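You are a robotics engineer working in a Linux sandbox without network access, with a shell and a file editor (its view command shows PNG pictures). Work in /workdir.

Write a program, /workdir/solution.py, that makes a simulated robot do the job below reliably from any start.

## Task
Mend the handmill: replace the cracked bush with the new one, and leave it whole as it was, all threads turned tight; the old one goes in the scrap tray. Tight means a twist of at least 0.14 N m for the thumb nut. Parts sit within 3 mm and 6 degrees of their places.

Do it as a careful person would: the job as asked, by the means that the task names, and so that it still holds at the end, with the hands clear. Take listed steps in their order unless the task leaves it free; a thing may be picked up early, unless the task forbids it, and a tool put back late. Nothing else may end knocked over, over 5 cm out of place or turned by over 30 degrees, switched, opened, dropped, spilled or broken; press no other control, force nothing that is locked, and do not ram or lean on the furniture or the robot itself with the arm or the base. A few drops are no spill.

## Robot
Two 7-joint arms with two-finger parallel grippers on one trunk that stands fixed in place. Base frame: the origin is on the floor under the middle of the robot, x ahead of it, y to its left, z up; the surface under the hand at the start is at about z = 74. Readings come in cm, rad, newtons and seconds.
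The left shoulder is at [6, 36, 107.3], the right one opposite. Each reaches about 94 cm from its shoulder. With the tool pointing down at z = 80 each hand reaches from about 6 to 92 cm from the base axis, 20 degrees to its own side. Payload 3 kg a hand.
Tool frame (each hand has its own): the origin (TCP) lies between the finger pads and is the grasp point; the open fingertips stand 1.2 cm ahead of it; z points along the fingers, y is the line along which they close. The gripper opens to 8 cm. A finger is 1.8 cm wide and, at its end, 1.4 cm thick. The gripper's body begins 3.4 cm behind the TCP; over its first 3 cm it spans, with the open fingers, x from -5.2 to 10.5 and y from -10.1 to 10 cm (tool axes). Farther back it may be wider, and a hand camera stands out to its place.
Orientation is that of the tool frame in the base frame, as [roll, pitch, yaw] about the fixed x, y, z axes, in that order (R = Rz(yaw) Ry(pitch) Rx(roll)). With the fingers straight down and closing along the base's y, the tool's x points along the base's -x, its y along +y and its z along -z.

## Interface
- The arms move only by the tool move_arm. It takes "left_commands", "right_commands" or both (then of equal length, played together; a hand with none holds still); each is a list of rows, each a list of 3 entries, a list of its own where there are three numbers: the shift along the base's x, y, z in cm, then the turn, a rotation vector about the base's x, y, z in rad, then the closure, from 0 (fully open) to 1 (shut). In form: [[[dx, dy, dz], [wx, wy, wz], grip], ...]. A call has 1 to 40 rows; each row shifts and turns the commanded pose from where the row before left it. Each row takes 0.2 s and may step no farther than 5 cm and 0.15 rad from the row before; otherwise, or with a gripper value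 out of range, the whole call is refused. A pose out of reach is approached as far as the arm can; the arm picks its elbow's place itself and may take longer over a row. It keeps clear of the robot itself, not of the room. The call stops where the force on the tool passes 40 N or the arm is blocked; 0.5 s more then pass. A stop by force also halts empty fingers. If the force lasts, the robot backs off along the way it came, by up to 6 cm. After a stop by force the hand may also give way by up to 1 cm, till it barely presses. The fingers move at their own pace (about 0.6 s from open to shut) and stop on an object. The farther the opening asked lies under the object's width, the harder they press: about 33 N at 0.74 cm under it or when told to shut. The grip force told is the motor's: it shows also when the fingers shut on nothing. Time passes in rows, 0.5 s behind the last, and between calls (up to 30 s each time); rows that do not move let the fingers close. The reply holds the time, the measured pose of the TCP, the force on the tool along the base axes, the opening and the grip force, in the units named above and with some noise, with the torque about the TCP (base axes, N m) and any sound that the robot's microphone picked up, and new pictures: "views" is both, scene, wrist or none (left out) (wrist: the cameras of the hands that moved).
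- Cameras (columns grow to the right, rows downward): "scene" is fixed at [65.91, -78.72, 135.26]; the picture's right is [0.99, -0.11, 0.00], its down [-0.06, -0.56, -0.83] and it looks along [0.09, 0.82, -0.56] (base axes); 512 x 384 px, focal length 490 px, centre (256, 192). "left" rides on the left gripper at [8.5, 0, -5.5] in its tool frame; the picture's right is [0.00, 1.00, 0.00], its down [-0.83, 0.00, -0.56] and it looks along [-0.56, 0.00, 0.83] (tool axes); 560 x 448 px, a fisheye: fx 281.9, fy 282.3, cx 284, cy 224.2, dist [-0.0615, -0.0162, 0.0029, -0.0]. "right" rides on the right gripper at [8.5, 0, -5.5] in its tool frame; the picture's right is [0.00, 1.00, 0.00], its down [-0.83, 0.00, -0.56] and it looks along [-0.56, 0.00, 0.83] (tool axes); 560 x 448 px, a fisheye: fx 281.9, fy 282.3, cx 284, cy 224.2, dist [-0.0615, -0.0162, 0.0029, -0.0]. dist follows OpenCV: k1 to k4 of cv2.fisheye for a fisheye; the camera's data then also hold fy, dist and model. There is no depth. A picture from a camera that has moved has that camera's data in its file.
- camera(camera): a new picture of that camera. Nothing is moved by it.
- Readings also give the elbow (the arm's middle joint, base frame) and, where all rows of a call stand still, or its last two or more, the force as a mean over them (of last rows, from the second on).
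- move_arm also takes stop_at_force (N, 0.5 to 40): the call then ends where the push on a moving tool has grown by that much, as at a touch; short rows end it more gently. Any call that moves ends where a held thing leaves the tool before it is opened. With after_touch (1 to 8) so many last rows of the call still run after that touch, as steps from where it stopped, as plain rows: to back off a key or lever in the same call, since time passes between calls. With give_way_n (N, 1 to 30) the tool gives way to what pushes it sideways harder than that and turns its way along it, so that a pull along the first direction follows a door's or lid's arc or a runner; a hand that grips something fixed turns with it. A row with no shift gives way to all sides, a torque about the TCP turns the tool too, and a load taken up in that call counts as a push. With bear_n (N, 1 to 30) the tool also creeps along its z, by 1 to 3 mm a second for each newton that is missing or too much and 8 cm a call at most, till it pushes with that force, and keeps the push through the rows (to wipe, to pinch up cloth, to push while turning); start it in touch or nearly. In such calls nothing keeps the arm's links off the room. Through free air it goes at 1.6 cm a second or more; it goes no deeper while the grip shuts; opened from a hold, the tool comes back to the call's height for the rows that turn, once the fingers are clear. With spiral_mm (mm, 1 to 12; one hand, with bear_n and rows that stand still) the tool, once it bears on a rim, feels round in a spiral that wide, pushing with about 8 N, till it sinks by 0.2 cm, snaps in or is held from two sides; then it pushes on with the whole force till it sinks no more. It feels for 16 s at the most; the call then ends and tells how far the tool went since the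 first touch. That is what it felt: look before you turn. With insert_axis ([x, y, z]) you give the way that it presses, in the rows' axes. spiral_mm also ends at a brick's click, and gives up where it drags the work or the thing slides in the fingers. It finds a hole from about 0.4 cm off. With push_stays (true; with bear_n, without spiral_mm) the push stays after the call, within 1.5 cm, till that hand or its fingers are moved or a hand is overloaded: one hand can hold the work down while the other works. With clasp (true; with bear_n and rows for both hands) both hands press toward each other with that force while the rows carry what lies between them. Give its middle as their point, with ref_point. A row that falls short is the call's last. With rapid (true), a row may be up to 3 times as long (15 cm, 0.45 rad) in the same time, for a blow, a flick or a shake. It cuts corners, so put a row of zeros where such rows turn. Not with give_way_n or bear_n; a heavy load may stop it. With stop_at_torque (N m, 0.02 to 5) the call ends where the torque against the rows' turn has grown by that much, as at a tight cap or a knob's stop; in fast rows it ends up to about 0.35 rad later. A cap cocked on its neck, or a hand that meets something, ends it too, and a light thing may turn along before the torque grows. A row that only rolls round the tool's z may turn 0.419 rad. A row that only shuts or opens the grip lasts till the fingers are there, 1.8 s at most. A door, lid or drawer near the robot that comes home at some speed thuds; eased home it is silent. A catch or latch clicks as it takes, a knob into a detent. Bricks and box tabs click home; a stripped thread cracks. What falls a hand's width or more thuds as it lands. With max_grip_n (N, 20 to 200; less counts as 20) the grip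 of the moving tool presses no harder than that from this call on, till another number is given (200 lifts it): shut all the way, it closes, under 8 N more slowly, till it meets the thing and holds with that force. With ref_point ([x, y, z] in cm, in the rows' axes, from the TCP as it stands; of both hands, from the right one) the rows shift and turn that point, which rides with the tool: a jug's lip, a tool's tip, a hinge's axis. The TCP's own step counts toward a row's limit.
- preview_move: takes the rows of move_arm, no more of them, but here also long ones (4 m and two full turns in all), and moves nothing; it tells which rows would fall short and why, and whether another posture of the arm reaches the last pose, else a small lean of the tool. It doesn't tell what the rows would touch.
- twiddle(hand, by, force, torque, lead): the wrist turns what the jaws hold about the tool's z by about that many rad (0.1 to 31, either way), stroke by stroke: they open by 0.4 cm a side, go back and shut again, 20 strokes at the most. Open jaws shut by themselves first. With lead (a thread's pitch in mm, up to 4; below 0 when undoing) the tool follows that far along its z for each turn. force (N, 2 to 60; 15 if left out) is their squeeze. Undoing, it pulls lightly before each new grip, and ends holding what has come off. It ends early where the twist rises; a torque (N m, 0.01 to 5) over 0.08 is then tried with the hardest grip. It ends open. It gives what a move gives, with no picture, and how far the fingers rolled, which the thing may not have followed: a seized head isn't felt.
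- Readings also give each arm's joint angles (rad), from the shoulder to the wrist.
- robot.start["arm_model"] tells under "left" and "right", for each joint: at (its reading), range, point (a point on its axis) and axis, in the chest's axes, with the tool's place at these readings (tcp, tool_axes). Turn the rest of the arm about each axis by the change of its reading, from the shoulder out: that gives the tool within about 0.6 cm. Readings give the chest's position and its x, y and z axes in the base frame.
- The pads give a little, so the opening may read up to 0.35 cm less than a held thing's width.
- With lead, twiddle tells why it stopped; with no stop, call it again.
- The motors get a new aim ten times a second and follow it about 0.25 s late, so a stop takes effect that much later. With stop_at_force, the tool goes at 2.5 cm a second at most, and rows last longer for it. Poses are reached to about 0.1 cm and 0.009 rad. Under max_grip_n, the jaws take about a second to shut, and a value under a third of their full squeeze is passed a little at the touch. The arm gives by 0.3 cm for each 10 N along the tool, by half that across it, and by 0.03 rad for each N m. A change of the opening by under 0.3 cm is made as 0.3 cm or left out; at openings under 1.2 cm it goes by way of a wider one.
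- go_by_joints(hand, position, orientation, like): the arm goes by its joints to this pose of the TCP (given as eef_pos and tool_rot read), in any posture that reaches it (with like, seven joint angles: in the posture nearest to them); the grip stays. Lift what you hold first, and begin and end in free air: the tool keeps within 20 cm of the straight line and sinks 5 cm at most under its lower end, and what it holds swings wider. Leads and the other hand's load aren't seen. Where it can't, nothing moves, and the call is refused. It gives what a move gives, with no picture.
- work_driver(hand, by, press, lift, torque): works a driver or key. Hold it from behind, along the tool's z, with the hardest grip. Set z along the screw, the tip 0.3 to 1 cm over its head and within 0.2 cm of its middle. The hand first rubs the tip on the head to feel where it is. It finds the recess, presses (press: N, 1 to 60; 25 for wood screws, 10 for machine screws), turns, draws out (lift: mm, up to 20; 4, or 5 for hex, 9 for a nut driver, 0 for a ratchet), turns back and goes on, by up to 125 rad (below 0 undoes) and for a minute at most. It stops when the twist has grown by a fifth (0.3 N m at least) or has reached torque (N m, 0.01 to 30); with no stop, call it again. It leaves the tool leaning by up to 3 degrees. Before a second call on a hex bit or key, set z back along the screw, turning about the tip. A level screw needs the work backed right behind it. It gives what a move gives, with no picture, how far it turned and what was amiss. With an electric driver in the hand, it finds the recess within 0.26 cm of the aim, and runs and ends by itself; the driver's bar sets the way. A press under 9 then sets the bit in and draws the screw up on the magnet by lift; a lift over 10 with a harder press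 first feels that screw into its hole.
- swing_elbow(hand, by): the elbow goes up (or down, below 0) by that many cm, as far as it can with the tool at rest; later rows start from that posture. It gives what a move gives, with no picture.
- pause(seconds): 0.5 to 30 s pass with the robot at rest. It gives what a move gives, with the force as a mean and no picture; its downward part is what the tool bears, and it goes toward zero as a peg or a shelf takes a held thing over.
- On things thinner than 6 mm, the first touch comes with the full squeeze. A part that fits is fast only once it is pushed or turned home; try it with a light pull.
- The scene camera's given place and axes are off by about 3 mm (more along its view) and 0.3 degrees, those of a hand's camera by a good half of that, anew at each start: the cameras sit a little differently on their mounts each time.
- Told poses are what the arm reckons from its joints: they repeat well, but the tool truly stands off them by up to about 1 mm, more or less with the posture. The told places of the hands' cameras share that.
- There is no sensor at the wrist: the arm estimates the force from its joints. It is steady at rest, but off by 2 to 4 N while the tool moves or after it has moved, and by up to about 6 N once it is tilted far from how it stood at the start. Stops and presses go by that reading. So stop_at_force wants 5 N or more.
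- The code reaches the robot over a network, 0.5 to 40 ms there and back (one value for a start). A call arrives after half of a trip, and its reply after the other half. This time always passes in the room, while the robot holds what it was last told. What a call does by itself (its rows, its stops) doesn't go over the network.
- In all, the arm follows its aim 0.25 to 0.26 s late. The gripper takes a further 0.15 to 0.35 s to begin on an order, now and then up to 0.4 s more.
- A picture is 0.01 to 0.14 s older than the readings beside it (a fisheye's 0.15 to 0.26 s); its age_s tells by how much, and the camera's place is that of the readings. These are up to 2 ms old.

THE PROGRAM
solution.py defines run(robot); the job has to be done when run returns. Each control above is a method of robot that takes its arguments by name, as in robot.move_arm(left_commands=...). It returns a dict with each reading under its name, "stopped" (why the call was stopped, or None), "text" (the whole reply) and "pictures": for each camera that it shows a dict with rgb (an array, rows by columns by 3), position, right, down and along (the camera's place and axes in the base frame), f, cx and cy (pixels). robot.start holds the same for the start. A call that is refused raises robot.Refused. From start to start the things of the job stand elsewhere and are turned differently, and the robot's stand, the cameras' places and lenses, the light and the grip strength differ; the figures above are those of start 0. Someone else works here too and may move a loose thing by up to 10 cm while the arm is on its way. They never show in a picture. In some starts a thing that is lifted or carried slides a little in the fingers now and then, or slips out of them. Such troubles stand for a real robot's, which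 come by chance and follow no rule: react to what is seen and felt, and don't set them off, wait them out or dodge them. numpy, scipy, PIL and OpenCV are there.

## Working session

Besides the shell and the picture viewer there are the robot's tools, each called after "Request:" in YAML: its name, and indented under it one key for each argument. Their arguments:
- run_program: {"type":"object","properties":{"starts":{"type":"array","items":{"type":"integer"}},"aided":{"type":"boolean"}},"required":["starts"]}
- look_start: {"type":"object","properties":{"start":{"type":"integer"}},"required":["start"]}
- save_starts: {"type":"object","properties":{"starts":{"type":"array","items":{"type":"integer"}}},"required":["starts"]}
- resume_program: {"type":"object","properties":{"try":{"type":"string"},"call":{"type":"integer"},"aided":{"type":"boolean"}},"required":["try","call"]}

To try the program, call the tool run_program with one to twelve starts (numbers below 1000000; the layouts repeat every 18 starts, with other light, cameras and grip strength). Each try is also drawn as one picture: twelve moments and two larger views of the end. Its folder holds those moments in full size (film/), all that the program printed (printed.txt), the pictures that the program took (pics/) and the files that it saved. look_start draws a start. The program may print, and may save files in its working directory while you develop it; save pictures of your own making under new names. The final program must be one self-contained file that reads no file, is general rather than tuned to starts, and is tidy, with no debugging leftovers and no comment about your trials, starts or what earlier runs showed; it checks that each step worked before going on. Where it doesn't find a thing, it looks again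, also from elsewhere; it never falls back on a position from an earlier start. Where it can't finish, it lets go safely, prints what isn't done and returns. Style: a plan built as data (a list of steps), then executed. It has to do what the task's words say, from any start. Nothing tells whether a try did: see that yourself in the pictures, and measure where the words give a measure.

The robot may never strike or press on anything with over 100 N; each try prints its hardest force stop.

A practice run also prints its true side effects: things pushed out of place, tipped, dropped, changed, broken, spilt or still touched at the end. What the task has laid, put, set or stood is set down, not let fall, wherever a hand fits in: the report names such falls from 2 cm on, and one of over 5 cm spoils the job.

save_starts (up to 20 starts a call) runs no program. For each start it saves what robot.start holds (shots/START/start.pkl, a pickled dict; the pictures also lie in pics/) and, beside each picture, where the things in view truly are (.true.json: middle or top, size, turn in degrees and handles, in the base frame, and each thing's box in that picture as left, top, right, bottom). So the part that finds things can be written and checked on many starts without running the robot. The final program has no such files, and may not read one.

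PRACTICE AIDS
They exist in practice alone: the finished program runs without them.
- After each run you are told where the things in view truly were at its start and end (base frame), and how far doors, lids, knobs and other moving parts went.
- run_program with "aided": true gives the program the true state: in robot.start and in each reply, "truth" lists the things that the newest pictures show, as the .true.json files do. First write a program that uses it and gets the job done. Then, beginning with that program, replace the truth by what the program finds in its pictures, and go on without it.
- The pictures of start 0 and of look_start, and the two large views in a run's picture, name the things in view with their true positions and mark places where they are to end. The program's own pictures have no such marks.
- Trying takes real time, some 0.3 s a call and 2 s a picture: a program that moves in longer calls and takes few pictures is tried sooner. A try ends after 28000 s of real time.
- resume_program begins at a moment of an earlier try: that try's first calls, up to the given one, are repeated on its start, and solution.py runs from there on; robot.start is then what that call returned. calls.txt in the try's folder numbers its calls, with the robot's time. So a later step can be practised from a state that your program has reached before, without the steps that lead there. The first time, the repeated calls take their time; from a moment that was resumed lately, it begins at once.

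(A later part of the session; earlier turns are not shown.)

Request:
run_program:
  starts: [19,21,23,34]
  aided: true

```text
start 19: the program ran to its end; ended at 456 s after 146 calls; force stops 5, the hardest at 40 N; side effects: none; picture: runs/013_start19/film.png
truly, at the start (base frame, cm): bed stone middle [81.0, -11.9, 79.6], turned -88.0 degrees; new bush middle [58.2, -12.3, 75.8], turned 137.0 degrees; runner stone middle [81.0, -11.9, 84.5], turned 62.0 degrees; thumb nut middle [81.0, -11.9, 84.9], turned -88.0 degrees; cracked bush middle [81.0, -11.9, 80.8], turned -88.0 degrees; scrap tray top [70.2, 7.0, 74.4], turned -92.0 degrees; scrap tray middle [70.2, 7.0, 75.1], turned -92.0 degrees
truly, at the end (base frame, cm): bed stone middle [83.6, -8.7, 79.6], turned -82.0 degrees; new bush middle [58.2, -12.3, 75.8], turned 137.0 degrees; runner stone middle [83.7, -8.7, 84.5], turned 62.0 degrees; thumb nut middle [65.1, -33.0, 75.0], turned 78.0 degrees; cracked bush middle [83.7, -8.8, 80.8], turned -95.0 degrees; scrap tray top [70.2, 7.0, 74.4], turned -92.0 degrees
224     the runner slipped out of the fingers
246     the right hand was stopped on its way: stopped in row 14 (right hand):
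266     the right hand was stopped on its way: stopped in row 15 (right hand):
286     the right hand was stopped on its way: stopped in row 13 (right hand):
305     the right hand was stopped on its way: stopped in row 13 (right hand):
345     the runner is not where it was
388     the right hand was stopped on its way: stopped in row 28 (right hand):
446     the bed is not where it was
456 Not done: lift off the runner; put the cracked bush in the scrap tray; put the n

start 21: the program ran to its end; ended at 75 s after 18 calls; force stops 0; side effects: none; picture: runs/013_start21/film.png
truly, at the start (base frame, cm): bed stone middle [80.0, -6.7, 79.6], turned -37.0 degrees; new bush middle [79.9, -29.2, 75.8], turned 115.0 degrees; runner stone middle [80.0, -6.7, 84.5], turned 113.0 degrees; thumb nut middle [80.0, -6.7, 84.9], turned -37.0 degrees; cracked bush middle [80.0, -6.7, 80.8], turned -37.0 degrees; scrap tray top [86.1, 17.4, 74.4], turned -70.0 degrees
truly, at the end (base frame, cm): bed stone middle [80.0, -6.7, 79.6], turned -37.0 degrees; new bush middle [79.9, -29.2, 75.8], turned 115.0 degrees; runner stone middle [80.0, -6.7, 84.5], turned 113.0 degrees; thumb nut middle [80.0, -6.7, 84.9], turned -37.0 degrees; cracked bush middle [80.0, -6.7, 80.8], turned -37.0 degrees; scrap tray top [86.1, 17.4, 74.4], turned -70.0 degrees
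42     no hand can turn the nut
42     no hand can turn the nut
42     no hand can turn the nut
42     no hand can turn the nut
42     no hand can turn the nut
42     no hand can turn the nut
42     no hand can turn the nut
42     no hand can turn the nut
75 Not done: unscrew the thumb nut; lay the thumb nut aside; lift off the runner; p

start 23: the program ran to its end; ended at 676 s after 253 calls; force stops 0; side effects: none; picture: runs/013_start23/film.png
truly, at the start (base frame, cm): bed stone middle [64.3, 5.1, 79.6], turned -96.0 degrees; new bush middle [80.7, 4.8, 75.8], turned 137.0 degrees; runner stone middle [64.3, 5.2, 84.5], turned 54.0 degrees; thumb nut middle [64.3, 5.1, 84.9], turned -96.0 degrees; cracked bush middle [64.3, 5.1, 80.8], turned -96.0 degrees; scrap tray top [78.0, 24.3, 74.4], turned -78.0 degrees; scrap tray middle [78.0, 24.3, 75.1], turned -78.0 degrees
truly, at the end (base frame, cm): bed stone middle [64.3, 5.2, 79.6], turned -98.0 degrees; new bush middle [64.3, 5.2, 80.8], turned -98.0 degrees; runner stone middle [64.4, 5.2, 84.5], turned 52.0 degrees; thumb nut middle [64.3, 5.2, 84.9], turned 90.0 degrees; cracked bush middle [77.7, 24.2, 76.2], turned -76.0 degrees; scrap tray top [78.0, 24.3, 74.4], turned -78.0 degrees
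676 Done: the handmill is mended.

start 34: the program ran to its end; ended at 1075 s after 710 calls; force stops 0; side effects: none; picture: runs/013_start34/film.png
truly, at the start (base frame, cm): bed stone middle [76.4, -4.0, 79.6], turned -74.0 degrees; new bush middle [91.6, -25.6, 75.8], turned -179.0 degrees; runner stone middle [76.4, -4.0, 84.5], turned 76.0 degrees; thumb nut middle [76.4, -4.0, 84.9], turned -74.0 degrees; cracked bush middle [76.4, -4.0, 80.8], turned -74.0 degrees; scrap tray top [64.8, 16.1, 74.4], turned -127.0 degrees; scrap tray middle [64.8, 16.1, 75.1], turned -127.0 degrees
truly, at the end (base frame, cm): bed stone middle [76.5, -4.0, 79.6], turned -74.0 degrees; new bush middle [56.1, -20.9, 75.2], turned -73.0 degrees; runner stone middle [62.0, -51.0, 79.4], turned 76.0 degrees; thumb nut middle [70.8, -30.0, 75.0], turned 51.0 degrees; cracked bush middle [64.7, 15.9, 76.2], turned -72.0 degrees; scrap tray top [64.8, 16.1, 74.4], turned -127.0 degrees
281     the new bush slipped out of the fingers
438     the new bush does not stay where it is put
448     the new bush slipped out of the fingers
598     the new bush does not stay where it is put
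673     the new bush slipped out of the fingers
830     the new bush does not stay where it is put
949     the new bush does not stay where it is put
1068     the new bush does not stay where it is put
1075 Not done: put the new bush on the spindle; put the runner back; put the thumb nu
```

```bash
cd /workdir; cut -c1-230 runs/013_start23/log.txt | grep -v "     mv" | head -120
```

```text
   0.0 #0 >>> find the mill, the tray and the new bush
   0.0 #0 route right to [ 40. -44. 108.] yaw 0 slant 0 top 108.0 
   3.4 #1 route left to [ 56.  22. 111.] yaw 0 slant 0 top 111.0 
   6.3 #3 route left to [ 40.  44. 108.] yaw 0 slant 0 top 111.0 
   9.0 #4 route right to [ 56. -22. 111.] yaw 0 slant 0 top 111.0 
  12.7 #6 find_bed est [64.42  5.4  79.6 ] lean 0.0 yaw 0 | err [0.12 0.3  0.  ] tilt 0 yaw -96.0 
  12.7 #6 find_tray est [77.22 24.26 75.1 ] lean 0.0 yaw -78 | err [-0.78 -0.04  0.  ] tilt 0 yaw -78.0 (stale) 
  12.7 #6 turn_runner q0.70 est [64.42  5.4  84.45] lean 0.0 yaw 54 | err [ 0.12  0.2  -0.05] tilt 0 yaw 54.0 
  12.7 #6 route right to [ 40. -44. 108.] yaw 0 slant 0 top 111.0 
  19.3 #7 route left to [64.42  5.4  94.5 ] yaw -28 slant 0 top 108.0 
  24.1 #9 route left to [64.42  5.4  94.5 ] yaw -118 slant 0 top 94.5 
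  28.9 #11 route left to [64.42  5.4  94.5 ] yaw 62 slant 0 top 94.5 
  36.4 #13 calibrate left [-0.12 -0.07  0.02  0.02 -0.03  0.  ] 3 views est [64.37  5.2  79.6 ] lean 0.0 yaw 0 | err [0.07 0.1  0.  ] tilt 0 yaw -96.0 
  36.4 #13 turn_runner q0.82 est [64.37  5.2  84.45] lean 0.0 yaw 54 | err [ 0.07 -0.   -0.05] tilt 0 yaw 54.0 
  36.4 #13 spots new bush [[80.0, 4.0, 76.0], [82.0, 74.0, 76.0], [52.0, 74.0, 76.0], [70.0, -3.0, 76.0], [96.0, 74.0, 76.0], [77.0, 16.0, 76.0]] (1.9s)
  36.4 #13 route left to [78.76  6.15 83.23] yaw -53 slant 15 camdown top 94.5 
  45.1 #15 route left to [77.94  4.25 83.23] yaw -173 slant 15 top 88.8 
  51.2 #17 spots new bush [[80.0, 4.0, 76.0], [74.0, 2.0, 76.0], [78.0, 16.0, 76.0], [130.0, -24.0, 76.0], [73.0, 10.0, 76.0]] (1.7s)
  51.2 #17 identify new bush at [80.5  4.5 75.5] q0.88 est [80.77  4.89 75.84] lean 0.6 yaw -0 | err [0.07 0.09 0.04] tilt 0 yaw 137.0 (1.0s)
  51.2 #17 looks_like True 
  51.2 #17 >>> unscrew the thumb nut
  51.2 #18 wrench left [64.37  5.2  86.25] yaw 44 slant 4 camdown 
  51.2 #18 route left to [64.37  5.2  92.75] yaw 44 slant 4 camdown top 93.3 
  65.9 #21 measure bed q0.84 est [64.36  5.19 79.6 ] lean 0.0 yaw 0 | err [0.06 0.09 0.  ] tilt 0 yaw -96.0 
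 287.0 #64 >>> lay the thumb nut aside
 287.0 #64 route left to [65.02 45.   78.56] yaw 9 slant 4 camdown top 93.5 
 293.3 #66 measure_load thumb nut q0.77 inhand [0.21 0.07 1.56] est [64.92 45.04 78.01] lean 0.4 yaw -65 | err [-0.08  0.04  0.01] tilt 0 yaw 83.0 
 301.4 #72 measure thumb nut q0.93 est [65.15 45.04 75.05] lean 0.0 yaw -66 | err [0.05 0.04 0.05] tilt 0 yaw 83.0 
 301.4 #72 >>> lift off the runner
 301.4 #73 transfer runner -> table: ('left', '[66.81  8.6  87.2 ] yaw -30 slant 0', 2) 
 301.4 #73 route left to [66.81  8.6  93.7 ] yaw -30 slant 0 top 93.7 
 307.2 #76 measure bed q0.77 est [64.37  5.27 79.6 ] lean 0.0 yaw 0 | err [0.07 0.07 0.  ] tilt 0 yaw -96.0 
 307.2 #76 measure tray q0.97 est [77.98 24.3  75.1 ] lean 0.0 yaw -77 | err [-0.02 -0.    0.  ] tilt 0 yaw -78.0 
 307.2 #76 measure new bush q0.77 est [80.82  4.88 75.8 ] lean 0.0 yaw 0 | err [0.12 0.08 0.  ] tilt 0 yaw 137.0 
 307.2 #76 measure runner q0.80 est [64.36  5.28 84.45] lean 0.0 yaw 54 | err [ 0.06  0.08 -0.05] tilt 0 yaw 54.0 
 317.2 #85 route left to [66.39 72.89 86.22] yaw 28 slant 0 top 95.8 
 325.3 #87 measure_load runner q0.76 inhand [ 0.27 -3.9   8.41] est [67.98 69.17 83.18] lean 1.4 yaw 112 | err [ 0.08  0.07 -0.02] tilt 1 yaw 112.0 
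 333.8 #93 measure runner q0.83 est [67.85 69.03 79.46] lean 0.1 yaw 111 | err [-0.05  0.13  0.06] tilt 0 yaw 111.0 
 333.8 #93 >>> put the cracked bush in the scrap tray
 333.8 #94 transfer cracked bush -> tray: ('left', '[64.37  5.27 82.2 ] yaw -30 slant 0', 0) 
 333.8 #94 route left to [64.37  5.27 88.7 ] yaw -30 slant 0 top 88.8 
 341.1 #97 measure bed q0.83 est [64.35  5.24 79.6 ] lean 0.0 yaw 0 | err [0.05 0.04 0.  ] tilt 0 yaw -96.0 
 341.1 #97 measure tray q0.90 est [77.98 24.18 75.1 ] lean 0.0 yaw -77 | err [-0.02 -0.12  0.  ] tilt 0 yaw -78.0 
 352.4 #106 route left to [77.27 24.25 81.6 ] yaw -9 slant 0 top 90.3 
 356.8 #108 measure_load cracked bush q0.90 inhand [-0.03  0.08  3.31] est [77.29 24.23 80.11] lean 0.4 yaw 21 | err [0.09 0.03 0.01] tilt 0 yaw -76.0 
 356.8 #108 measure tray q0.64 est [77.79 24.33 75.1 ] lean 0.0 yaw -77 | err [-0.21  0.03  0.  ] tilt 0 yaw -78.0 
 356.8 #108 measure new bush q0.90 est [80.81  4.94 75.8 ] lean 0.0 yaw 0 | err [0.11 0.14 0.  ] tilt 0 yaw 137.0 
 366.4 #115 measure cracked bush q0.94 est [77.8  24.25 76.2 ] lean 0.0 yaw 21 | err [0.1  0.05 0.  ] tilt 0 yaw -76.0 
 366.4 #115 >>> put the new bush on the spindle
 366.4 #116 transfer new bush -> spindle: ('left', '[80.79  4.9  77.2 ] yaw -152 slant 10', 14) 
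 366.4 #116 route left to [80.79  4.9  83.7 ] yaw -152 slant 10 top 84.2 
 372.9 #118 measure new bush q0.92 est [80.74  4.86 75.8 ] lean 0.0 yaw 0 | err [0.04 0.06 0.  ] tilt 0 yaw 137.0 
 372.9 #118 measure tray q0.90 est [78.08 24.32 75.1 ] lean 0.0 yaw -78 | err [0.08 0.02 0.  ] tilt 0 yaw -78.0 
 380.9 #126 route left to [64.4   5.23 90.31] yaw -28 slant 10 top 90.9 
 386.9 #128 measure_load new bush q0.88 inhand [-0.49  0.08  3.12] est [64.23  5.28 88.9 ] lean 0.7 yaw 125 | err [0.03 0.08 0.  ] tilt 1 yaw -97.0 
 386.9 #128 measure bed q0.83 est [64.34  5.26 79.6 ] lean 0.0 yaw 0 | err [0.04 0.06 0.  ] tilt 0 yaw -96.0 
 386.9 #128 measure tray q0.50 est [77.38 24.15 75.1 ] lean 0.0 yaw -78 | err [-0.62 -0.15  0.  ] tilt 0 yaw -78.0 
 396.7 #133 measure_load new bush q0.84 inhand [-0.49  0.07  3.1 ] est [64.31  5.24 80.81] lean 0.2 yaw 125 | err [0.01 0.04 0.01] tilt 0 yaw -97.0 
 400.4 #136 measure new bush q0.94 est [64.33  5.23 80.8 ] lean 0.0 yaw 125 | err [0.03 0.03 0.  ] tilt 0 yaw -97.0 
 400.4 #136 >>> put the runner back
 400.4 #137 transfer runner -> spindle: ('left', '[66.34 72.95 82.2 ] yaw 28 slant 0', 2) 
 400.4 #137 route left to [66.34 72.95 88.7 ] yaw 28 slant 0 top 88.7 
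 407.6 #140 measure runner q0.82 est [67.83 69.03 79.46] lean 0.1 yaw 111 | err [-0.07  0.13  0.06] tilt 0 yaw 111.0 
 413.2 #145 route left to [66.88  8.64 95.33] yaw -29 slant 0 top 95.8 
 421.1 #147 measure_load runner q0.73 inhand [ 0.58 -3.88  8.47] est [64.25  5.43 92.3 ] lean 1.8 yaw 55 | err [ 0.05  0.03 -0.1 ] tilt 2 yaw 54.0 
 421.1 #147 measure bed q0.74 est [64.36  5.26 79.6 ] lean 0.0 yaw 0 | err [0.06 0.06 0.  ] tilt 0 yaw -96.0 
 421.1 #147 measure tray q0.97 est [77.94 24.28 75.1 ] lean 0.0 yaw -78 | err [-0.06 -0.02  0.  ] tilt 0 yaw -78.0 
 431.8 #155 measure_load runner q0.70 inhand [ 0.61 -3.83  8.44] est [64.46  5.27 84.46] lean 0.7 yaw 54 | err [ 0.06  0.07 -0.04] tilt 1 yaw 54.0 
 435.4 #158 measure runner q0.81 est [64.41  5.31 84.45] lean 0.0 yaw 54 | err [ 0.01  0.11 -0.05] tilt 0 yaw 54.0 
 435.4 #158 >>> put the thumb nut back and turn it tight
 435.4 #159 transfer thumb nut -> spindle: ('left', '[65.15 45.04 75.55] yaw 8 slant 0', 0) 
 435.4 #159 route left to [65.15 45.04 82.05] yaw 8 slant 0 top 93.8 
 440.9 #162 measure thumb nut q0.89 est [65.11 45.04 75.05] lean 0.0 yaw -66 | err [0.01 0.04 0.05] tilt 0 yaw 83.0 
 449.6 #170 route left to [64.32  5.25 89.25] yaw 17 slant 0 top 93.3 
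 455.9 #172 measure_load thumb nut q0.72 inhand [-0.14  0.07  1.56] est [64.27  5.33 88.65] lean 0.3 yaw -57 | err [ 0.17  0.13 -0.05] tilt 1 yaw 93.0 
 455.9 #172 measure bed q0.81 est [64.34  5.27 79.6 ] lean 0.0 yaw 0 | err [0.04 0.07 0.  ] tilt 0 yaw -96.0 
 463.8 #180 measure_load thumb nut q0.70 inhand [0.08 0.06 1.47] est [64.2   5.22 85.78] lean 0.8 yaw -57 | err [-0.1   0.02  0.08] tilt 0 yaw 92.0 
 467.9 #183 measure thumb nut q0.90 est [64.3   5.25 85.75] lean 0.0 yaw -57 | err [-0.    0.05  0.05] tilt 0 yaw 92.0 
 467.9 #184 wrench left [64.34  5.27 86.25] yaw 44 slant 0 
 467.9 #184 route left to [64.34  5.27 92.75] yaw 44 slant 0 top 92.8 
 472.1 #187 measure bed q0.84 est [64.34  5.27 79.6 ] lean 0.0 yaw 0 | err [0.04 0.07 0.  ] tilt 0 yaw -96.0 
 669.3 #250 measure bed q0.82 est [64.34  5.24 79.6 ] lean 0.0 yaw 0 | err [0.04 0.04 0.  ] tilt 0 yaw -98.0 
 669.3 #250 nut_height 0.00 q0.85 est [64.34  5.25 84.95] lean 0.0 yaw 0 | err [0.04 0.05 0.05] tilt 0 yaw 90.0 
 669.3 #250 >>> take the hands away
 669.3 #250 route left to [ 40.  44. 108.] yaw 0 slant 0 top 108.0 
 674.5 #252 route right to [ 40. -44. 108.] yaw 0 slant 0 top 108.0 
 676.0 #253 >>> Done: the handmill is mended.
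```

View /workdir/runs/013_start23/film.png

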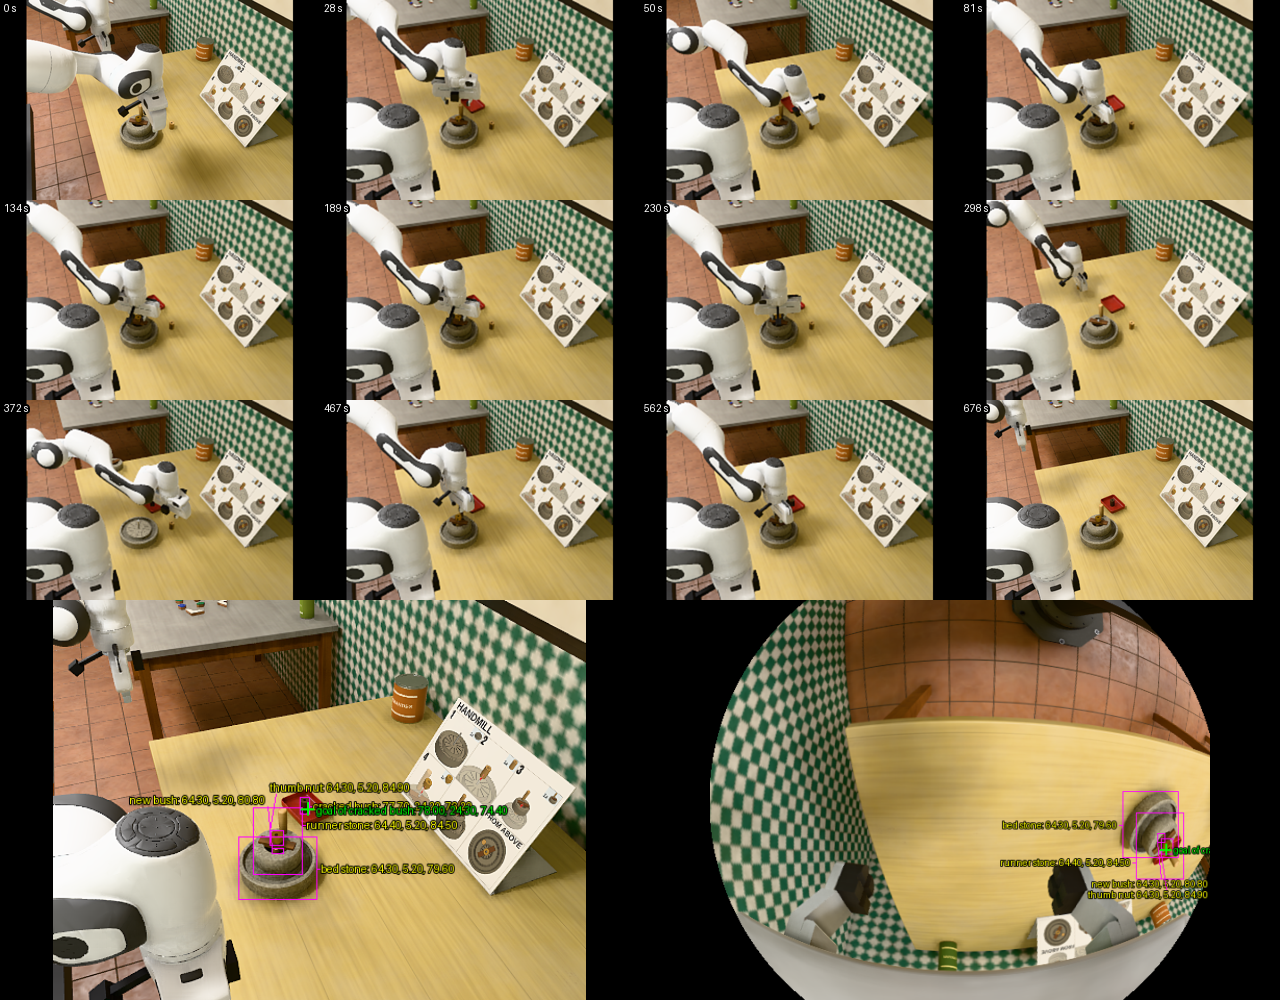

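```bash
cd /workdir && cut -c1-260 runs/013_start21/log.txt | grep -v "     mv" | head -24; echo; cut -c1-250 runs/013_start19/log.txt | awk '$1>200' | head -70
```

```text
   0.0 #0 >>> find the mill, the tray and the new bush
   0.0 #0 route right to [ 40. -44. 108.] yaw 0 slant 0 top 108.0 
   2.6 #1 route left to [ 56.  22. 111.] yaw 0 slant 0 top 111.0 
   5.2 #3 route left to [ 40.  44. 108.] yaw 0 slant 0 top 111.0 
   8.0 #4 route right to [ 56. -22. 111.] yaw 0 slant 0 top 111.0 
  11.7 #6 find_bed est [79.96 -6.69 79.6 ] lean 0.0 yaw 0 | err [-0.04  0.01  0.  ] tilt 0 yaw -37.0 
  11.7 #6 find_tray  
  11.7 #6 turn_runner q0.65 est [79.96 -6.69 84.45] lean 0.0 yaw 113 | err [-0.04  0.01 -0.05] tilt 0 yaw 113.0 
  11.7 #6 route right to [78.03 -7.45 94.23] yaw 22 slant 15 camdown top 111.0 
  19.1 #8 route right to [78.33 -5.4  94.23] yaw -38 slant 15 camdown top 94.2 
  23.3 #10 route right to [79.66 -8.74 94.23] yaw 82 slant 15 camdown top 94.2 
  29.1 #12 calibrate right [-0.07 -0.14  0.06  0.05 -0.01  0.01] 3 views est [80.1  -6.65 79.6 ] lean 0.0 yaw 0 | err [0.1  0.05 0.  ] tilt 0 yaw -37.0 
  29.1 #12 turn_runner q0.65 est [80.1  -6.65 84.45] lean 0.0 yaw 113 | err [ 0.1   0.05 -0.05] tilt 0 yaw 113.0 
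  29.1 #12 spots new bush [[80.0, -29.0, 76.0]] (2.1s)
  29.1 #12 route right to [ 79.5 -29.   83.5] yaw 5 slant 0 top 94.2 
  36.9 #14 route right to [ 79.5 -29.   83.5] yaw -85 slant 0 top 83.5 
  41.6 #16 spots new bush [[80.0, -29.0, 76.0], [85.0, -16.0, 76.0]] (1.8s)
  41.6 #16 identify new bush at [ 80.  -29.   75.5] q0.68 est [ 79.94 -29.1   75.79] lean 0.3 yaw -0 | err [ 0.04  0.1  -0.01] tilt 0 yaw 115.0 (1.1s)
  41.6 #16 looks_like True 
  41.6 #16 >>> unscrew the thumb nut
  41.6 #16 >>>     no hand can turn the nut
  41.6 #16 >>>     no hand can turn the nut
  41.6 #16 >>>     no hand can turn the nut
  41.6 #16 >>>     no hand can turn the nut

 200.7 #55      mv r 3 {'stop_at_force': 7.0} [65.1, -32.97, 77.51] F [-1.5, 1.5, 1.4] Tz 0.12 gap 2.79  
 203.4 #56      mv r 10 {'stop_at_force': 7.0} [65.12, -32.99, 75.54] F [-1.7, -0.3, 1.4] Tz 0.1 gap 2.79 stopped in row 10 (right hand): the force on the tool changed by as much as was asked; the commanded 
 204.5 #57      mv r 1  [65.12, -32.99, 75.54] F [-1.7, 0.0, 1.4] Tz 0.09 gap 4.17  
 206.0 #58      mv r 5  [65.11, -32.96, 82.02] F [0.1, -1.1, 0.7] Tz -0.13 gap 4.17  
 206.9 #59      mv r 2 {'views': 'wrist'} [65.12, -32.97, 82.01] F [0.2, -1.2, 0.7] Tz -0.12 gap 4.17  
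 206.9 #59 measure thumb nut q0.88 est [ 65.14 -32.97  75.05] lean 0.0 yaw -89 | err [0.04 0.03 0.05] tilt 0 yaw 78.0 
 206.9 #59 >>> lift off the runner
 206.9 #60 transfer runner -> table: ('right', '[83.01 -8.13 87.2 ] yaw 165 slant 10', 18) 
 206.9 #60 route right to [83.01 -8.13 93.7 ] yaw 165 slant 10 top 93.7 
 213.0 #61      mv r 26  [83.01, -8.13, 93.71] F [-0.6, -0.5, 1.4] Tz 0.01 gap 4.17  
 214.1 #62      mv r 1  [83.01, -8.14, 93.71] F [-0.6, -0.6, 1.2] Tz 0.01 gap 3.48  
 215.0 #63      mv r 2 {'views': 'wrist'} [83.01, -8.14, 93.71] F [-0.5, -0.5, 1.2] Tz 0.01 gap 3.48  
 215.0 #63 measure bed q0.76 est [ 81.07 -11.82  79.6 ] lean 0.0 yaw 0 | err [0.07 0.08 0.  ] tilt 0 yaw -88.0 
 215.0 #63 measure runner q0.75 est [ 81.06 -11.8   84.45] lean 0.0 yaw 62 | err [ 0.06  0.1  -0.05] tilt 0 yaw 62.0 
 215.9 #64      mv r 1  [83.01, -8.02, 93.68] F [-0.4, -0.4, 0.8] Tz -0.02 gap 3.48  
 216.8 #65      mv r 2  [82.98, -8.09, 90.71] F [-1.7, 1.3, 0.4] Tz -0.01 gap 3.48  
 218.9 #66      mv r 8 {'stop_at_force': 10} [83.03, -8.07, 87.14] F [-1.2, 0.7, -0.3] Tz 0.13 gap 3.48  
 219.6 #67      mv r 1  [83.04, -8.08, 87.17] F [-0.9, 0.4, -0.8] Tz 0.05 gap 3.48  
 220.7 #68      mv r 1  [83.05, -8.1, 87.29] F [-0.8, 0.7, 0.7] Tz 0.03 gap 2.07  
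 222.8 #69      mv r 7 {'stop_at_force': 25} [83.05, -8.1, 90.68] F [0.7, 1.8, 2.6] Tz -0.03 gap 2.1  
 222.8 #69 route right to [ 72.01 -57.7   86.29] yaw -15 slant 10 top 96.0 
 223.9 #70      mv r 29  [83.06, -8.13, 95.92] F [-1.1, 0.4, -0.9] Tz -0.22 gap 0.0 stopped in row 3 (right hand): the held thing left the tool; the commanded pose is now the measured  
 223.9 #70 >>>     the runner slipped out of the fingers
 223.9 #70 route right to [ 40. -44. 108.] yaw 0 slant 0 top 108.0 
 229.9 #71      mv r 27  [40.02, -43.99, 107.98] F [0.0, 0.9, 0.1] Tz 0.01 gap 0.0  
 229.9 #71 route left to [ 56.  22. 111.] yaw 0 slant 0 top 111.0 
 232.6 #72      mv l 11  [55.99, 21.96, 110.96] F [-0.4, 1.1, -0.5] Tz 0.07 gap 8.01  
 233.5 #73      mv l 2 {'views': 'wrist'} [55.98, 21.98, 110.96] F [-0.5, 1.0, -0.5] Tz 0.06 gap 8.01  
 233.5 #73 route left to [ 40.  44. 108.] yaw 0 slant 0 top 111.0 
 236.3 #74      mv l 11  [39.93, 43.98, 107.97] F [1.3, 0.5, -1.5] Tz 0.17 gap 8.01  
 236.3 #74 route right to [ 56. -22. 111.] yaw 0 slant 0 top 111.0 
 239.0 #75      mv r 11  [56.03, -22.04, 110.97] F [0.2, 0.4, 1.2] Tz 0.04 gap 0.0  
 240.3 #76      mv r 1  [56.03, -22.04, 110.96] F [0.2, 0.4, 1.4] Tz 0.04 gap 8.01  
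 241.3 #77      mv r 2 {'views': 'wrist'} [56.03, -22.04, 110.96] F [0.2, 0.4, 1.3] Tz 0.04 gap 8.01  
 241.3 #77 spots runner [[90.0, -13.0, 79.0], [83.0, -9.0, 79.0], [74.0, 10.0, 79.0], [90.0, -5.0, 79.0], [74.0, 5.0, 79.0], [88.0, -19.0, 79.0], [84.0, -18.0, 79.0]] (1.8s)
 241.3 #77 route right to [ 87.5  -13.55  86.53] yaw 15 slant 15 camdown top 111.0 
 246.4 #78      mv r 15  [84.52, -14.4, 88.89] F [0.2, -0.5, 0.8] Tz 0.01 gap 8.01 stopped in row 14 (right hand): the force on the tool passed its limit at 40 N (the readings are fro ['stops so far: 1, the hardest at 40 N']
 246.4 #78 >>>     the right hand was stopped on its way: stopped in row 14 (right hand): the force on the tool passed its limit at 40 N (the readings are from after the stop); the commanded pose is now the measured one
 246.4 #78 route right to [ 40. -44. 108.] yaw 0 slant 0 top 108.0 
 250.7 #79      mv r 19  [39.99, -43.95, 108.02] F [0.0, 0.2, 0.0] Tz -0.05 gap 8.01  ['stops so far: 1, the hardest at 40 N']
 250.7 #79 route left to [ 56.  22. 111.] yaw 0 slant 0 top 111.0 
 253.5 #80      mv l 11  [55.95, 21.91, 110.96] F [0.3, 1.2, 0.0] Tz 0.02 gap 8.01  ['stops so far: 1, the hardest at 40 N']
 254.4 #81      mv l 2 {'views': 'wrist'} [55.94, 21.93, 110.97] F [0.3, 1.3, 0.1] Tz 0.01 gap 8.01  ['stops so far: 1, the hardest at 40 N']
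 254.4 #81 route left to [ 40.  44. 108.] yaw 0 slant 0 top 111.0 
 257.2 #82      mv l 11  [39.93, 43.93, 108.01] F [0.3, 0.3, -0.4] Tz 0.1 gap 8.01  ['stops so far: 1, the hardest at 40 N']
 257.2 #82 route right to [ 56. -22. 111.] yaw 0 slant 0 top 111.0 
 259.9 #83      mv r 11  [56.04, -21.98, 110.96] F [-1.4, 0.4, 0.2] Tz -0.04 gap 8.01  ['stops so far: 1, the hardest at 40 N']
 260.8 #84      mv r 2 {'views': 'wrist'} [56.03, -21.97, 110.96] F [-1.5, 0.4, 0.2] Tz -0.05 gap 8.01  ['stops so far: 1, the hardest at 40 N']
 260.8 #84 spots runner [[90.0, -13.0, 79.0], [74.0, 10.0, 79.0], [83.0, -9.0, 79.0], [74.0, 6.0, 79.0], [88.0, -18.0, 79.0], [90.0, -5.0, 79.0], [82.0, -16.0, 79.0]] (1.7s)
 260.8 #84 route right to [ 87.5  -13.55  86.53] yaw 15 slant 15 camdown top 111.0 
 266.1 #85      mv r 15  [87.21, -13.5, 86.79] F [0.1, -0.6, -0.6] Tz 0.06 gap 8.01 stopped in row 15 (right hand): the force on the tool passed its limit at 40 N (the readings are fro ['stops so far: 2, the hardest at 40 N']
 266.1 #85 >>>     the right hand was stopped on its way: stopped in row 15 (right hand): the force on the tool passed its limit at 40 N (the readings are from after the stop); the commanded pose is now the measured one
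 266.1 #85 route right to [ 40. -44. 108.] yaw 0 slant 0 top 108.0 
 270.7 #86      mv r 20  [39.99, -44.01, 108.09] F [-1.4, 0.8, -0.9] Tz 0.03 gap 8.01  ['stops so far: 2, the hardest at 40 N']
 270.7 #86 route left to [ 56.  22. 111.] yaw 0 slant 0 top 111.0 
 273.4 #87      mv l 11  [55.92, 21.9, 110.99] F [-0.7, 2.2, -1.3] Tz 0.06 gap 8.01  ['stops so far: 2, the hardest at 40 N']
 274.4 #88      mv l 2 {'views': 'wrist'} [55.91, 21.9, 111.0] F [-0.8, 2.1, -1.2] Tz 0.05 gap 8.01  ['stops so far: 2, the hardest at 40 N']
 274.4 #88 route left to [ 40.  44. 108.] yaw 0 slant 0 top 111.0 
 277.1 #89      mv l 11  [39.92, 43.94, 107.97] F [-0.2, 1.4, -0.7] Tz 0.07 gap 8.01  ['stops so far: 2, the hardest at 40 N']
 277.1 #89 route right to [ 56. -22. 111.] yaw 0 slant 0 top 111.0 
 279.9 #90      mv r 11  [56.03, -22.05, 111.1] F [-0.6, 0.1, -0.4] Tz 0.07 gap 8.01  ['stops so far: 2, the hardest at 40 N']
 280.8 #91      mv r 2 {'views': 'wrist'} [56.02, -22.07, 111.08] F [-0.6, 0.0, -0.5] Tz 0.07 gap 8.01  ['stops so far: 2, the hardest at 40 N']
 280.8 #91 spots runner [[88.0, -12.0, 79.0], [88.0, -18.0, 79.0], [74.0, 10.0, 79.0], [74.0, 5.0, 79.0], [82.0, -17.0, 79.0], [90.0, -4.0, 79.0], [82.0, -10.0, 79.0]] (1.6s)
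 280.8 #91 route right to [ 85.51 -13.07  86.53] yaw 16 slant 15 camdown top 111.0 
 285.6 #92      mv r 14  [84.31, -14.17, 88.4] F [-2.0, -1.5, 1.4] Tz 0.03 gap 7.95 stopped in row 13 (right hand): the force on the tool passed its limit at 40 N (the readings are fro ['stops so far: 3, the hardest at 40 N']
 285.6 #92 >>>     the right hand was stopped on its way: stopped in row 13 (right hand): the force on the tool passed its limit at 40 N (the readings are from after the stop); the commanded pose is now the measured one
 285.6 #92 route right to [ 40. -44. 108.] yaw 0 slant 0 top 108.0 
 289.9 #93      mv r 19  [39.94, -43.85, 108.04] F [-0.2, 0.4, -0.7] Tz -0.02 gap 8.01  ['stops so far: 3, the hardest at 40 N']
 289.9 #93 route left to [ 56.  22. 111.] yaw 0 slant 0 top 111.0 
 292.7 #94      mv l 11  [55.93, 21.89, 110.92] F [-1.4, 2.5, 0.5] Tz -0.07 gap 8.01  ['stops so far: 3, the hardest at 40 N']
```

View /workdir/runs/013_start19/film.png

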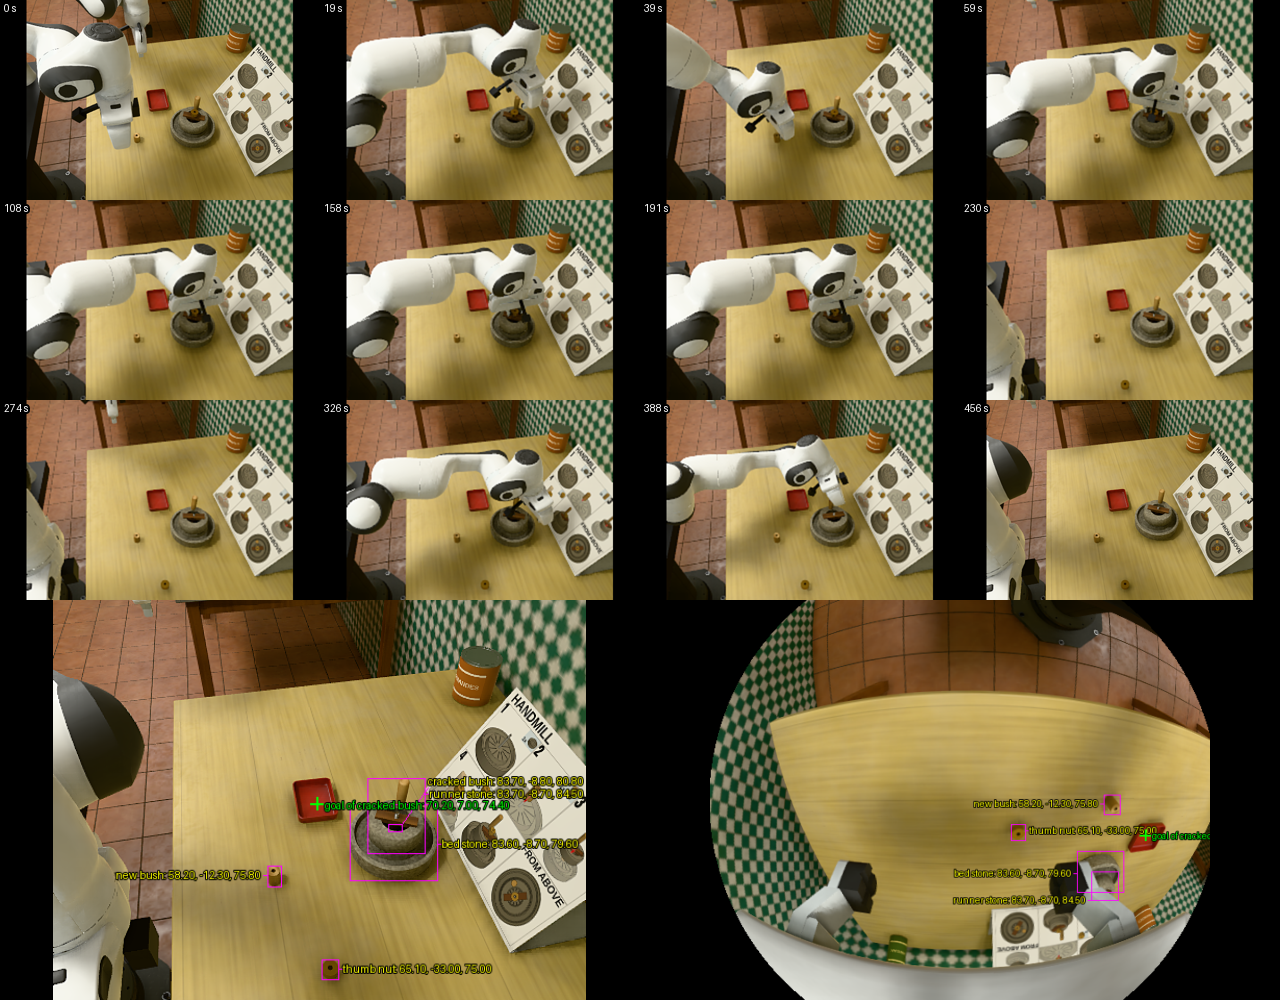

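```bash
cd /workdir && grep -A12 "measure runner" runs/013_start23/log.txt | cut -c1-200 | sed -n 1,14p; grep -A9 "measure runner" runs/013_start34/log.txt | cut -c1-200 | sed -n 1,11p; echo; cut -c1-215 runs/013_start34/log.txt | awk '$1>265 && $1<400' | grep -v "mv . [0-9]* \+\[" | head -60
```

```text
 307.2 #76 measure runner q0.80 est [64.36  5.28 84.45] lean 0.0 yaw 54 | err [ 0.06  0.08 -0.05] tilt 0 yaw 54.0 
 308.1 #77      mv l 1  [66.83, 8.68, 93.7] F [1.4, -0.3, -1.6] Tz -0.09 gap 3.47  
 309.1 #78      mv l 2  [66.8, 8.59, 90.74] F [1.2, -1.3, 0.2] Tz -0.18 gap 3.47  
 311.2 #79      mv l 8 {'stop_at_force': 10} [66.73, 8.65, 87.22] F [1.5, -2.4, 0.0] Tz -0.11 gap 3.47  
 311.9 #80      mv l 1  [66.88, 8.72, 87.16] F [1.0, -2.4, 0.2] Tz -0.08 gap 3.47  
 312.7 #81      mv l 1  [66.75, 8.63, 87.22] F [1.5, -1.7, -0.3] Tz -0.08 gap 3.47  
 313.4 #82      mv l 1  [66.9, 8.75, 87.13] F [0.5, -1.3, 0.5] Tz -0.22 gap 3.47  
 314.2 #83      mv l 1  [66.75, 8.64, 87.22] F [1.0, -0.2, 0.6] Tz -0.27 gap 3.47  
 315.3 #84      mv l 1  [66.75, 8.63, 87.21] F [0.9, -0.5, 0.5] Tz -0.27 gap 2.07  
 317.2 #85      mv l 7 {'stop_at_force': 25} [66.77, 8.72, 90.36] F [-0.2, -0.1, -7.7] Tz -0.1 gap 2.07  
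 317.2 #85 route left to [66.39 72.89 86.22] yaw 28 slant 0 top 95.8 
 324.3 #86      mv l 31  [66.39, 72.87, 86.17] F [1.8, -1.0, -8.5] Tz -0.06 gap 2.07  
 325.3 #87      mv l 2 {'views': 'wrist'} [66.39, 72.88, 86.14] F [1.7, -1.0, -8.5] Tz -0.07 gap 2.07  
--
 213.3 #63 measure runner q0.77 est [76.58 -4.05 84.45] lean 0.0 yaw 76 | err [ 0.08 -0.05 -0.05] tilt 0 yaw 76.0 
 214.2 #64      mv r 1  [77.63, -0.04, 93.71] F [-0.3, -0.8, 0.8] Tz 0.0 gap 3.47  
 215.1 #65      mv r 2  [77.64, -0.02, 90.66] F [0.2, -2.2, 2.1] Tz -0.05 gap 3.47  
 217.2 #66      mv r 8 {'stop_at_force': 10} [77.62, -0.02, 87.21] F [1.6, -1.4, 2.0] Tz -0.12 gap 3.47  
 217.9 #67      mv r 1  [77.62, -0.02, 87.21] F [1.4, -1.2, 1.5] Tz -0.11 gap 3.47  
 219.1 #68      mv r 1  [77.61, -0.03, 87.22] F [1.4, -1.5, 1.2] Tz -0.06 gap 2.07  
 221.0 #69      mv r 7 {'stop_at_force': 25} [77.68, 0.09, 90.27] F [1.3, -0.4, -7.7] Tz -0.24 gap 2.07  
 221.0 #69 route right to [ 63.03 -46.93  86.22] yaw -15 slant 5 camdown top 95.9 
 226.8 #70      mv r 25  [63.04, -46.97, 86.22] F [3.1, 0.1, -6.7] Tz -0.16 gap 2.07  
 227.7 #71      mv r 2 {'views': 'wrist'} [63.04, -46.97, 86.21] F [3.1, 0.0, -6.5] Tz -0.16 gap 2.07  
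--

 270.9 #102      mv r 2 {'views': 'wrist'} [91.69, -25.79, 83.69] F [0.9, -0.6, -2.1] Tz -0.08 gap 3.77  
 270.9 #102 measure new bush q0.77 est [ 91.72 -25.76  75.8 ] lean 0.0 yaw 0 | err [ 0.12 -0.16  0.  ] tilt 0 yaw -179.0 
 274.8 #105      mv r 8 {'stop_at_force': 10} [91.69, -25.81, 77.19] F [1.5, -0.7, 0.8] Tz 0.05 gap 3.77  
 278.8 #110 route right to [59.04 -8.97 81.28] yaw 27 slant 30 top 81.3 
 281.4 #111 >>>     the new bush slipped out of the fingers
 281.4 #111 route right to [ 40. -44. 108.] yaw 0 slant 0 top 108.0 
 286.2 #112 route left to [ 56.  22. 111.] yaw 0 slant 0 top 111.0 
 289.9 #114      mv l 2 {'views': 'wrist'} [56.01, 21.94, 111.02] F [-2.1, 0.0, 0.8] Tz -0.01 gap 7.99  
 289.9 #114 route left to [ 40.  44. 108.] yaw 0 slant 0 top 111.0 
 292.6 #115 route right to [ 56. -22. 111.] yaw 0 slant 0 top 111.0 
 297.6 #118      mv r 2 {'views': 'wrist'} [55.97, -21.99, 111.05] F [0.2, 0.5, 0.5] Tz -0.11 gap 7.96  
 297.6 #118 spots new bush [[82.0, -22.0, 76.0], [70.0, 18.0, 76.0]] (1.5s)
 297.6 #118 route right to [ 82.  -22.5  83.5] yaw 10 slant 0 top 111.0 
 303.4 #120      mv r 2 {'views': 'wrist'} [81.98, -22.51, 83.51] F [1.1, -0.3, 1.0] Tz -0.02 gap 7.96  
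 303.4 #120 route right to [ 82.  -22.5  83.5] yaw -80 slant 0 top 83.5 
 308.4 #122      mv r 2 {'views': 'wrist'} [81.98, -22.54, 83.54] F [2.6, -0.7, -0.6] Tz -0.13 gap 7.96  
 308.4 #122 spots new bush [[82.0, -22.0, 76.0], [84.0, -10.0, 76.0], [76.0, -33.0, 76.0]] (1.6s)
 308.4 #122 identify new bush at [ 82.5 -22.   75.5] q0.75 est [ 82.4  -22.45  75.16] lean 89.6 yaw -0 | err [ 0.1  -0.05 -0.04] tilt 90 yaw 90.0 
 308.4 #122 looks_like True 
 308.4 #123 transfer new bush -> table: ('right', '[ 81.6  -22.44  75.46] yaw -1 slant 0', 4) 
 308.4 #123 route right to [ 81.6  -22.44  81.96] yaw -1 slant 0 top 83.5 
 318.3 #126      mv r 2 {'views': 'wrist'} [81.63, -22.47, 81.98] F [2.4, -0.9, 1.4] Tz -0.07 gap 3.77  
 318.3 #126 measure new bush q0.78 est [ 82.39 -22.42  75.15] lean 90.1 yaw 0 | err [ 0.09 -0.02 -0.05] tilt 90 yaw 90.0 
 318.3 #126 measure thumb nut q0.91 est [ 70.92 -30.02  75.05] lean 0.1 yaw -100 | err [ 0.12 -0.02  0.05] tilt 0 yaw 51.0 
 322.1 #129      mv r 8 {'stop_at_force': 10} [81.61, -22.42, 75.49] F [0.6, 0.2, 0.7] Tz 0.07 gap 3.77  
 323.3 #130 route right to [ 58.25 -21.21  79.59] yaw 16 slant 0 top 79.6 
 327.6 #132      mv r 2 {'views': 'wrist'} [58.26, -21.22, 79.67] F [0.9, -0.5, -0.6] Tz 0.0 gap 2.24  
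 327.6 #132 measure_load new bush q0.94 inhand [-2.51  0.05  0.34] est [ 58.93 -20.98  79.34] lean 89.6 yaw -157 | err [ 0.03 -0.08  0.04] tilt 90 yaw 106.0 
 327.6 #132 measure thumb nut q0.90 est [ 70.93 -30.09  75.05] lean 0.1 yaw -100 | err [ 0.13 -0.09  0.05] tilt 0 yaw 51.0 
 329.9 #134      mv r 5 {'stop_at_force': 7.0} [58.32, -21.25, 77.52] F [0.8, 0.5, 0.0] Tz -0.02 gap 2.24  
 332.6 #135      mv r 10 {'stop_at_force': 7.0} [58.28, -21.24, 75.48] F [1.2, 0.3, 1.6] Tz 0.09 gap 2.24 stopped in row 10 (right hand): the force on the tool changed by as much as was asked; the commanded 
 336.1 #138      mv r 2 {'views': 'wrist'} [58.27, -21.25, 81.95] F [1.1, -0.1, 1.4] Tz -0.13 gap 3.74  
 336.1 #138 measure new bush q0.83 est [ 58.97 -21.01  75.18] lean 89.8 yaw -159 | err [ 0.07 -0.01 -0.02] tilt 90 yaw 106.0 
 336.1 #139 transfer new bush -> table: ('right', '[ 58.2  -21.23  75.48] yaw 16 slant 0', 3) 
 336.1 #139 route right to [ 58.2  -21.23  81.98] yaw 16 slant 0 top 82.0 
 339.3 #141      mv r 2 {'views': 'wrist'} [58.22, -21.25, 81.97] F [1.5, 0.2, 0.2] Tz -0.03 gap 3.74  
 339.3 #141 measure new bush q0.84 est [ 59.   -21.01  75.15] lean 89.9 yaw -151 | err [ 0.1  -0.01 -0.05] tilt 90 yaw 106.0 
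 339.3 #141 measure thumb nut q0.88 est [ 70.9  -30.07  75.05] lean 0.1 yaw -100 | err [ 0.1  -0.07  0.05] tilt 0 yaw 51.0 
 343.0 #144      mv r 7 {'stop_at_force': 10} [58.25, -21.18, 75.45] F [1.0, 0.2, 0.9] Tz 0.02 gap 3.74  
 345.7 #147 route right to [ 58.17 -21.23  79.53] yaw 16 slant 0 top 79.5 
 348.4 #149      mv r 2 {'views': 'wrist'} [58.24, -21.23, 79.49] F [2.0, -0.6, -1.1] Tz -0.09 gap 2.24  
 348.4 #149 measure_load new bush q0.95 inhand [-2.61  0.01  0.25] est [ 59.02 -20.99  79.23] lean 89.7 yaw -160 | err [0.02 0.01 0.03] tilt 90 yaw 106.0 
 348.4 #149 measure thumb nut q0.88 est [ 70.93 -30.08  75.05] lean 0.1 yaw -100 | err [ 0.13 -0.08  0.05] tilt 0 yaw 51.0 
 350.5 #151      mv r 4 {'stop_at_force': 7.0} [58.25, -21.23, 77.6] F [1.3, -1.6, 1.5] Tz -0.07 gap 2.24  
 353.4 #152      mv r 10 {'stop_at_force': 7.0} [58.3, -21.26, 75.42] F [0.4, -0.1, 0.3] Tz 0.1 gap 2.24 stopped in row 10 (right hand): the force on the tool changed by as much as was asked; the commanded 
 356.7 #155      mv r 2 {'views': 'wrist'} [58.25, -21.26, 81.87] F [2.3, -0.6, 0.2] Tz -0.31 gap 3.74  
 356.7 #155 measure new bush q0.82 est [ 59.1  -21.02  75.19] lean 89.9 yaw -129 | err [ 0.1  -0.02 -0.01] tilt 90 yaw 106.0 
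 356.7 #156 transfer new bush -> table: ('right', '[ 58.33 -21.24  75.49] yaw 16 slant 0', 3) 
 356.7 #156 route right to [ 58.33 -21.24  81.99] yaw 16 slant 0 top 82.0 
 360.1 #158      mv r 2 {'views': 'wrist'} [58.26, -21.26, 82.0] F [2.3, -0.7, 0.2] Tz -0.33 gap 3.74  
 360.1 #158 measure new bush q0.82 est [ 59.1  -20.98  75.17] lean 89.8 yaw -149 | err [ 0.1   0.02 -0.03] tilt 90 yaw 106.0 
 360.1 #158 measure thumb nut q0.88 est [ 70.93 -30.06  75.05] lean 0.1 yaw -100 | err [ 0.13 -0.06  0.05] tilt 0 yaw 51.0 
 363.9 #161      mv r 8 {'stop_at_force': 10} [58.3, -21.19, 75.37] F [1.3, -1.2, 0.5] Tz 0.12 gap 3.74  
 367.9 #166 route right to [ 58.25 -21.21  79.54] yaw 16 slant 0 top 79.5 
 370.6 #168      mv r 2 {'views': 'wrist'} [58.21, -21.22, 79.49] F [0.5, -1.6, -0.3] Tz -0.19 gap 2.24  
 370.6 #168 measure_load new bush q0.96 inhand [-2.56  0.01  0.26] est [ 58.93 -20.99  79.24] lean 89.6 yaw -166 | err [ 0.03 -0.09  0.04] tilt 90 yaw 106.0 
 370.6 #168 measure thumb nut q0.87 est [ 71.01 -30.12  75.05] lean 0.1 yaw -100 | err [ 0.21 -0.12  0.05] tilt 0 yaw 51.0 
 372.7 #170      mv r 4 {'stop_at_force': 7.0} [58.26, -21.2, 77.53] F [2.4, 0.2, 1.2] Tz 0.08 gap 2.24  
 375.3 #171      mv r 10 {'stop_at_force': 7.0} [58.27, -21.24, 75.43] F [1.7, -0.6, 0.4] Tz 0.09 gap 2.24 stopped in row 10 (right hand): the force on the tool changed by as much as was asked; the commanded 
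 378.6 #174      mv r 2 {'views': 'wrist'} [58.23, -21.2, 81.91] F [0.9, 0.4, 1.2] Tz -0.19 gap 3.74  
```

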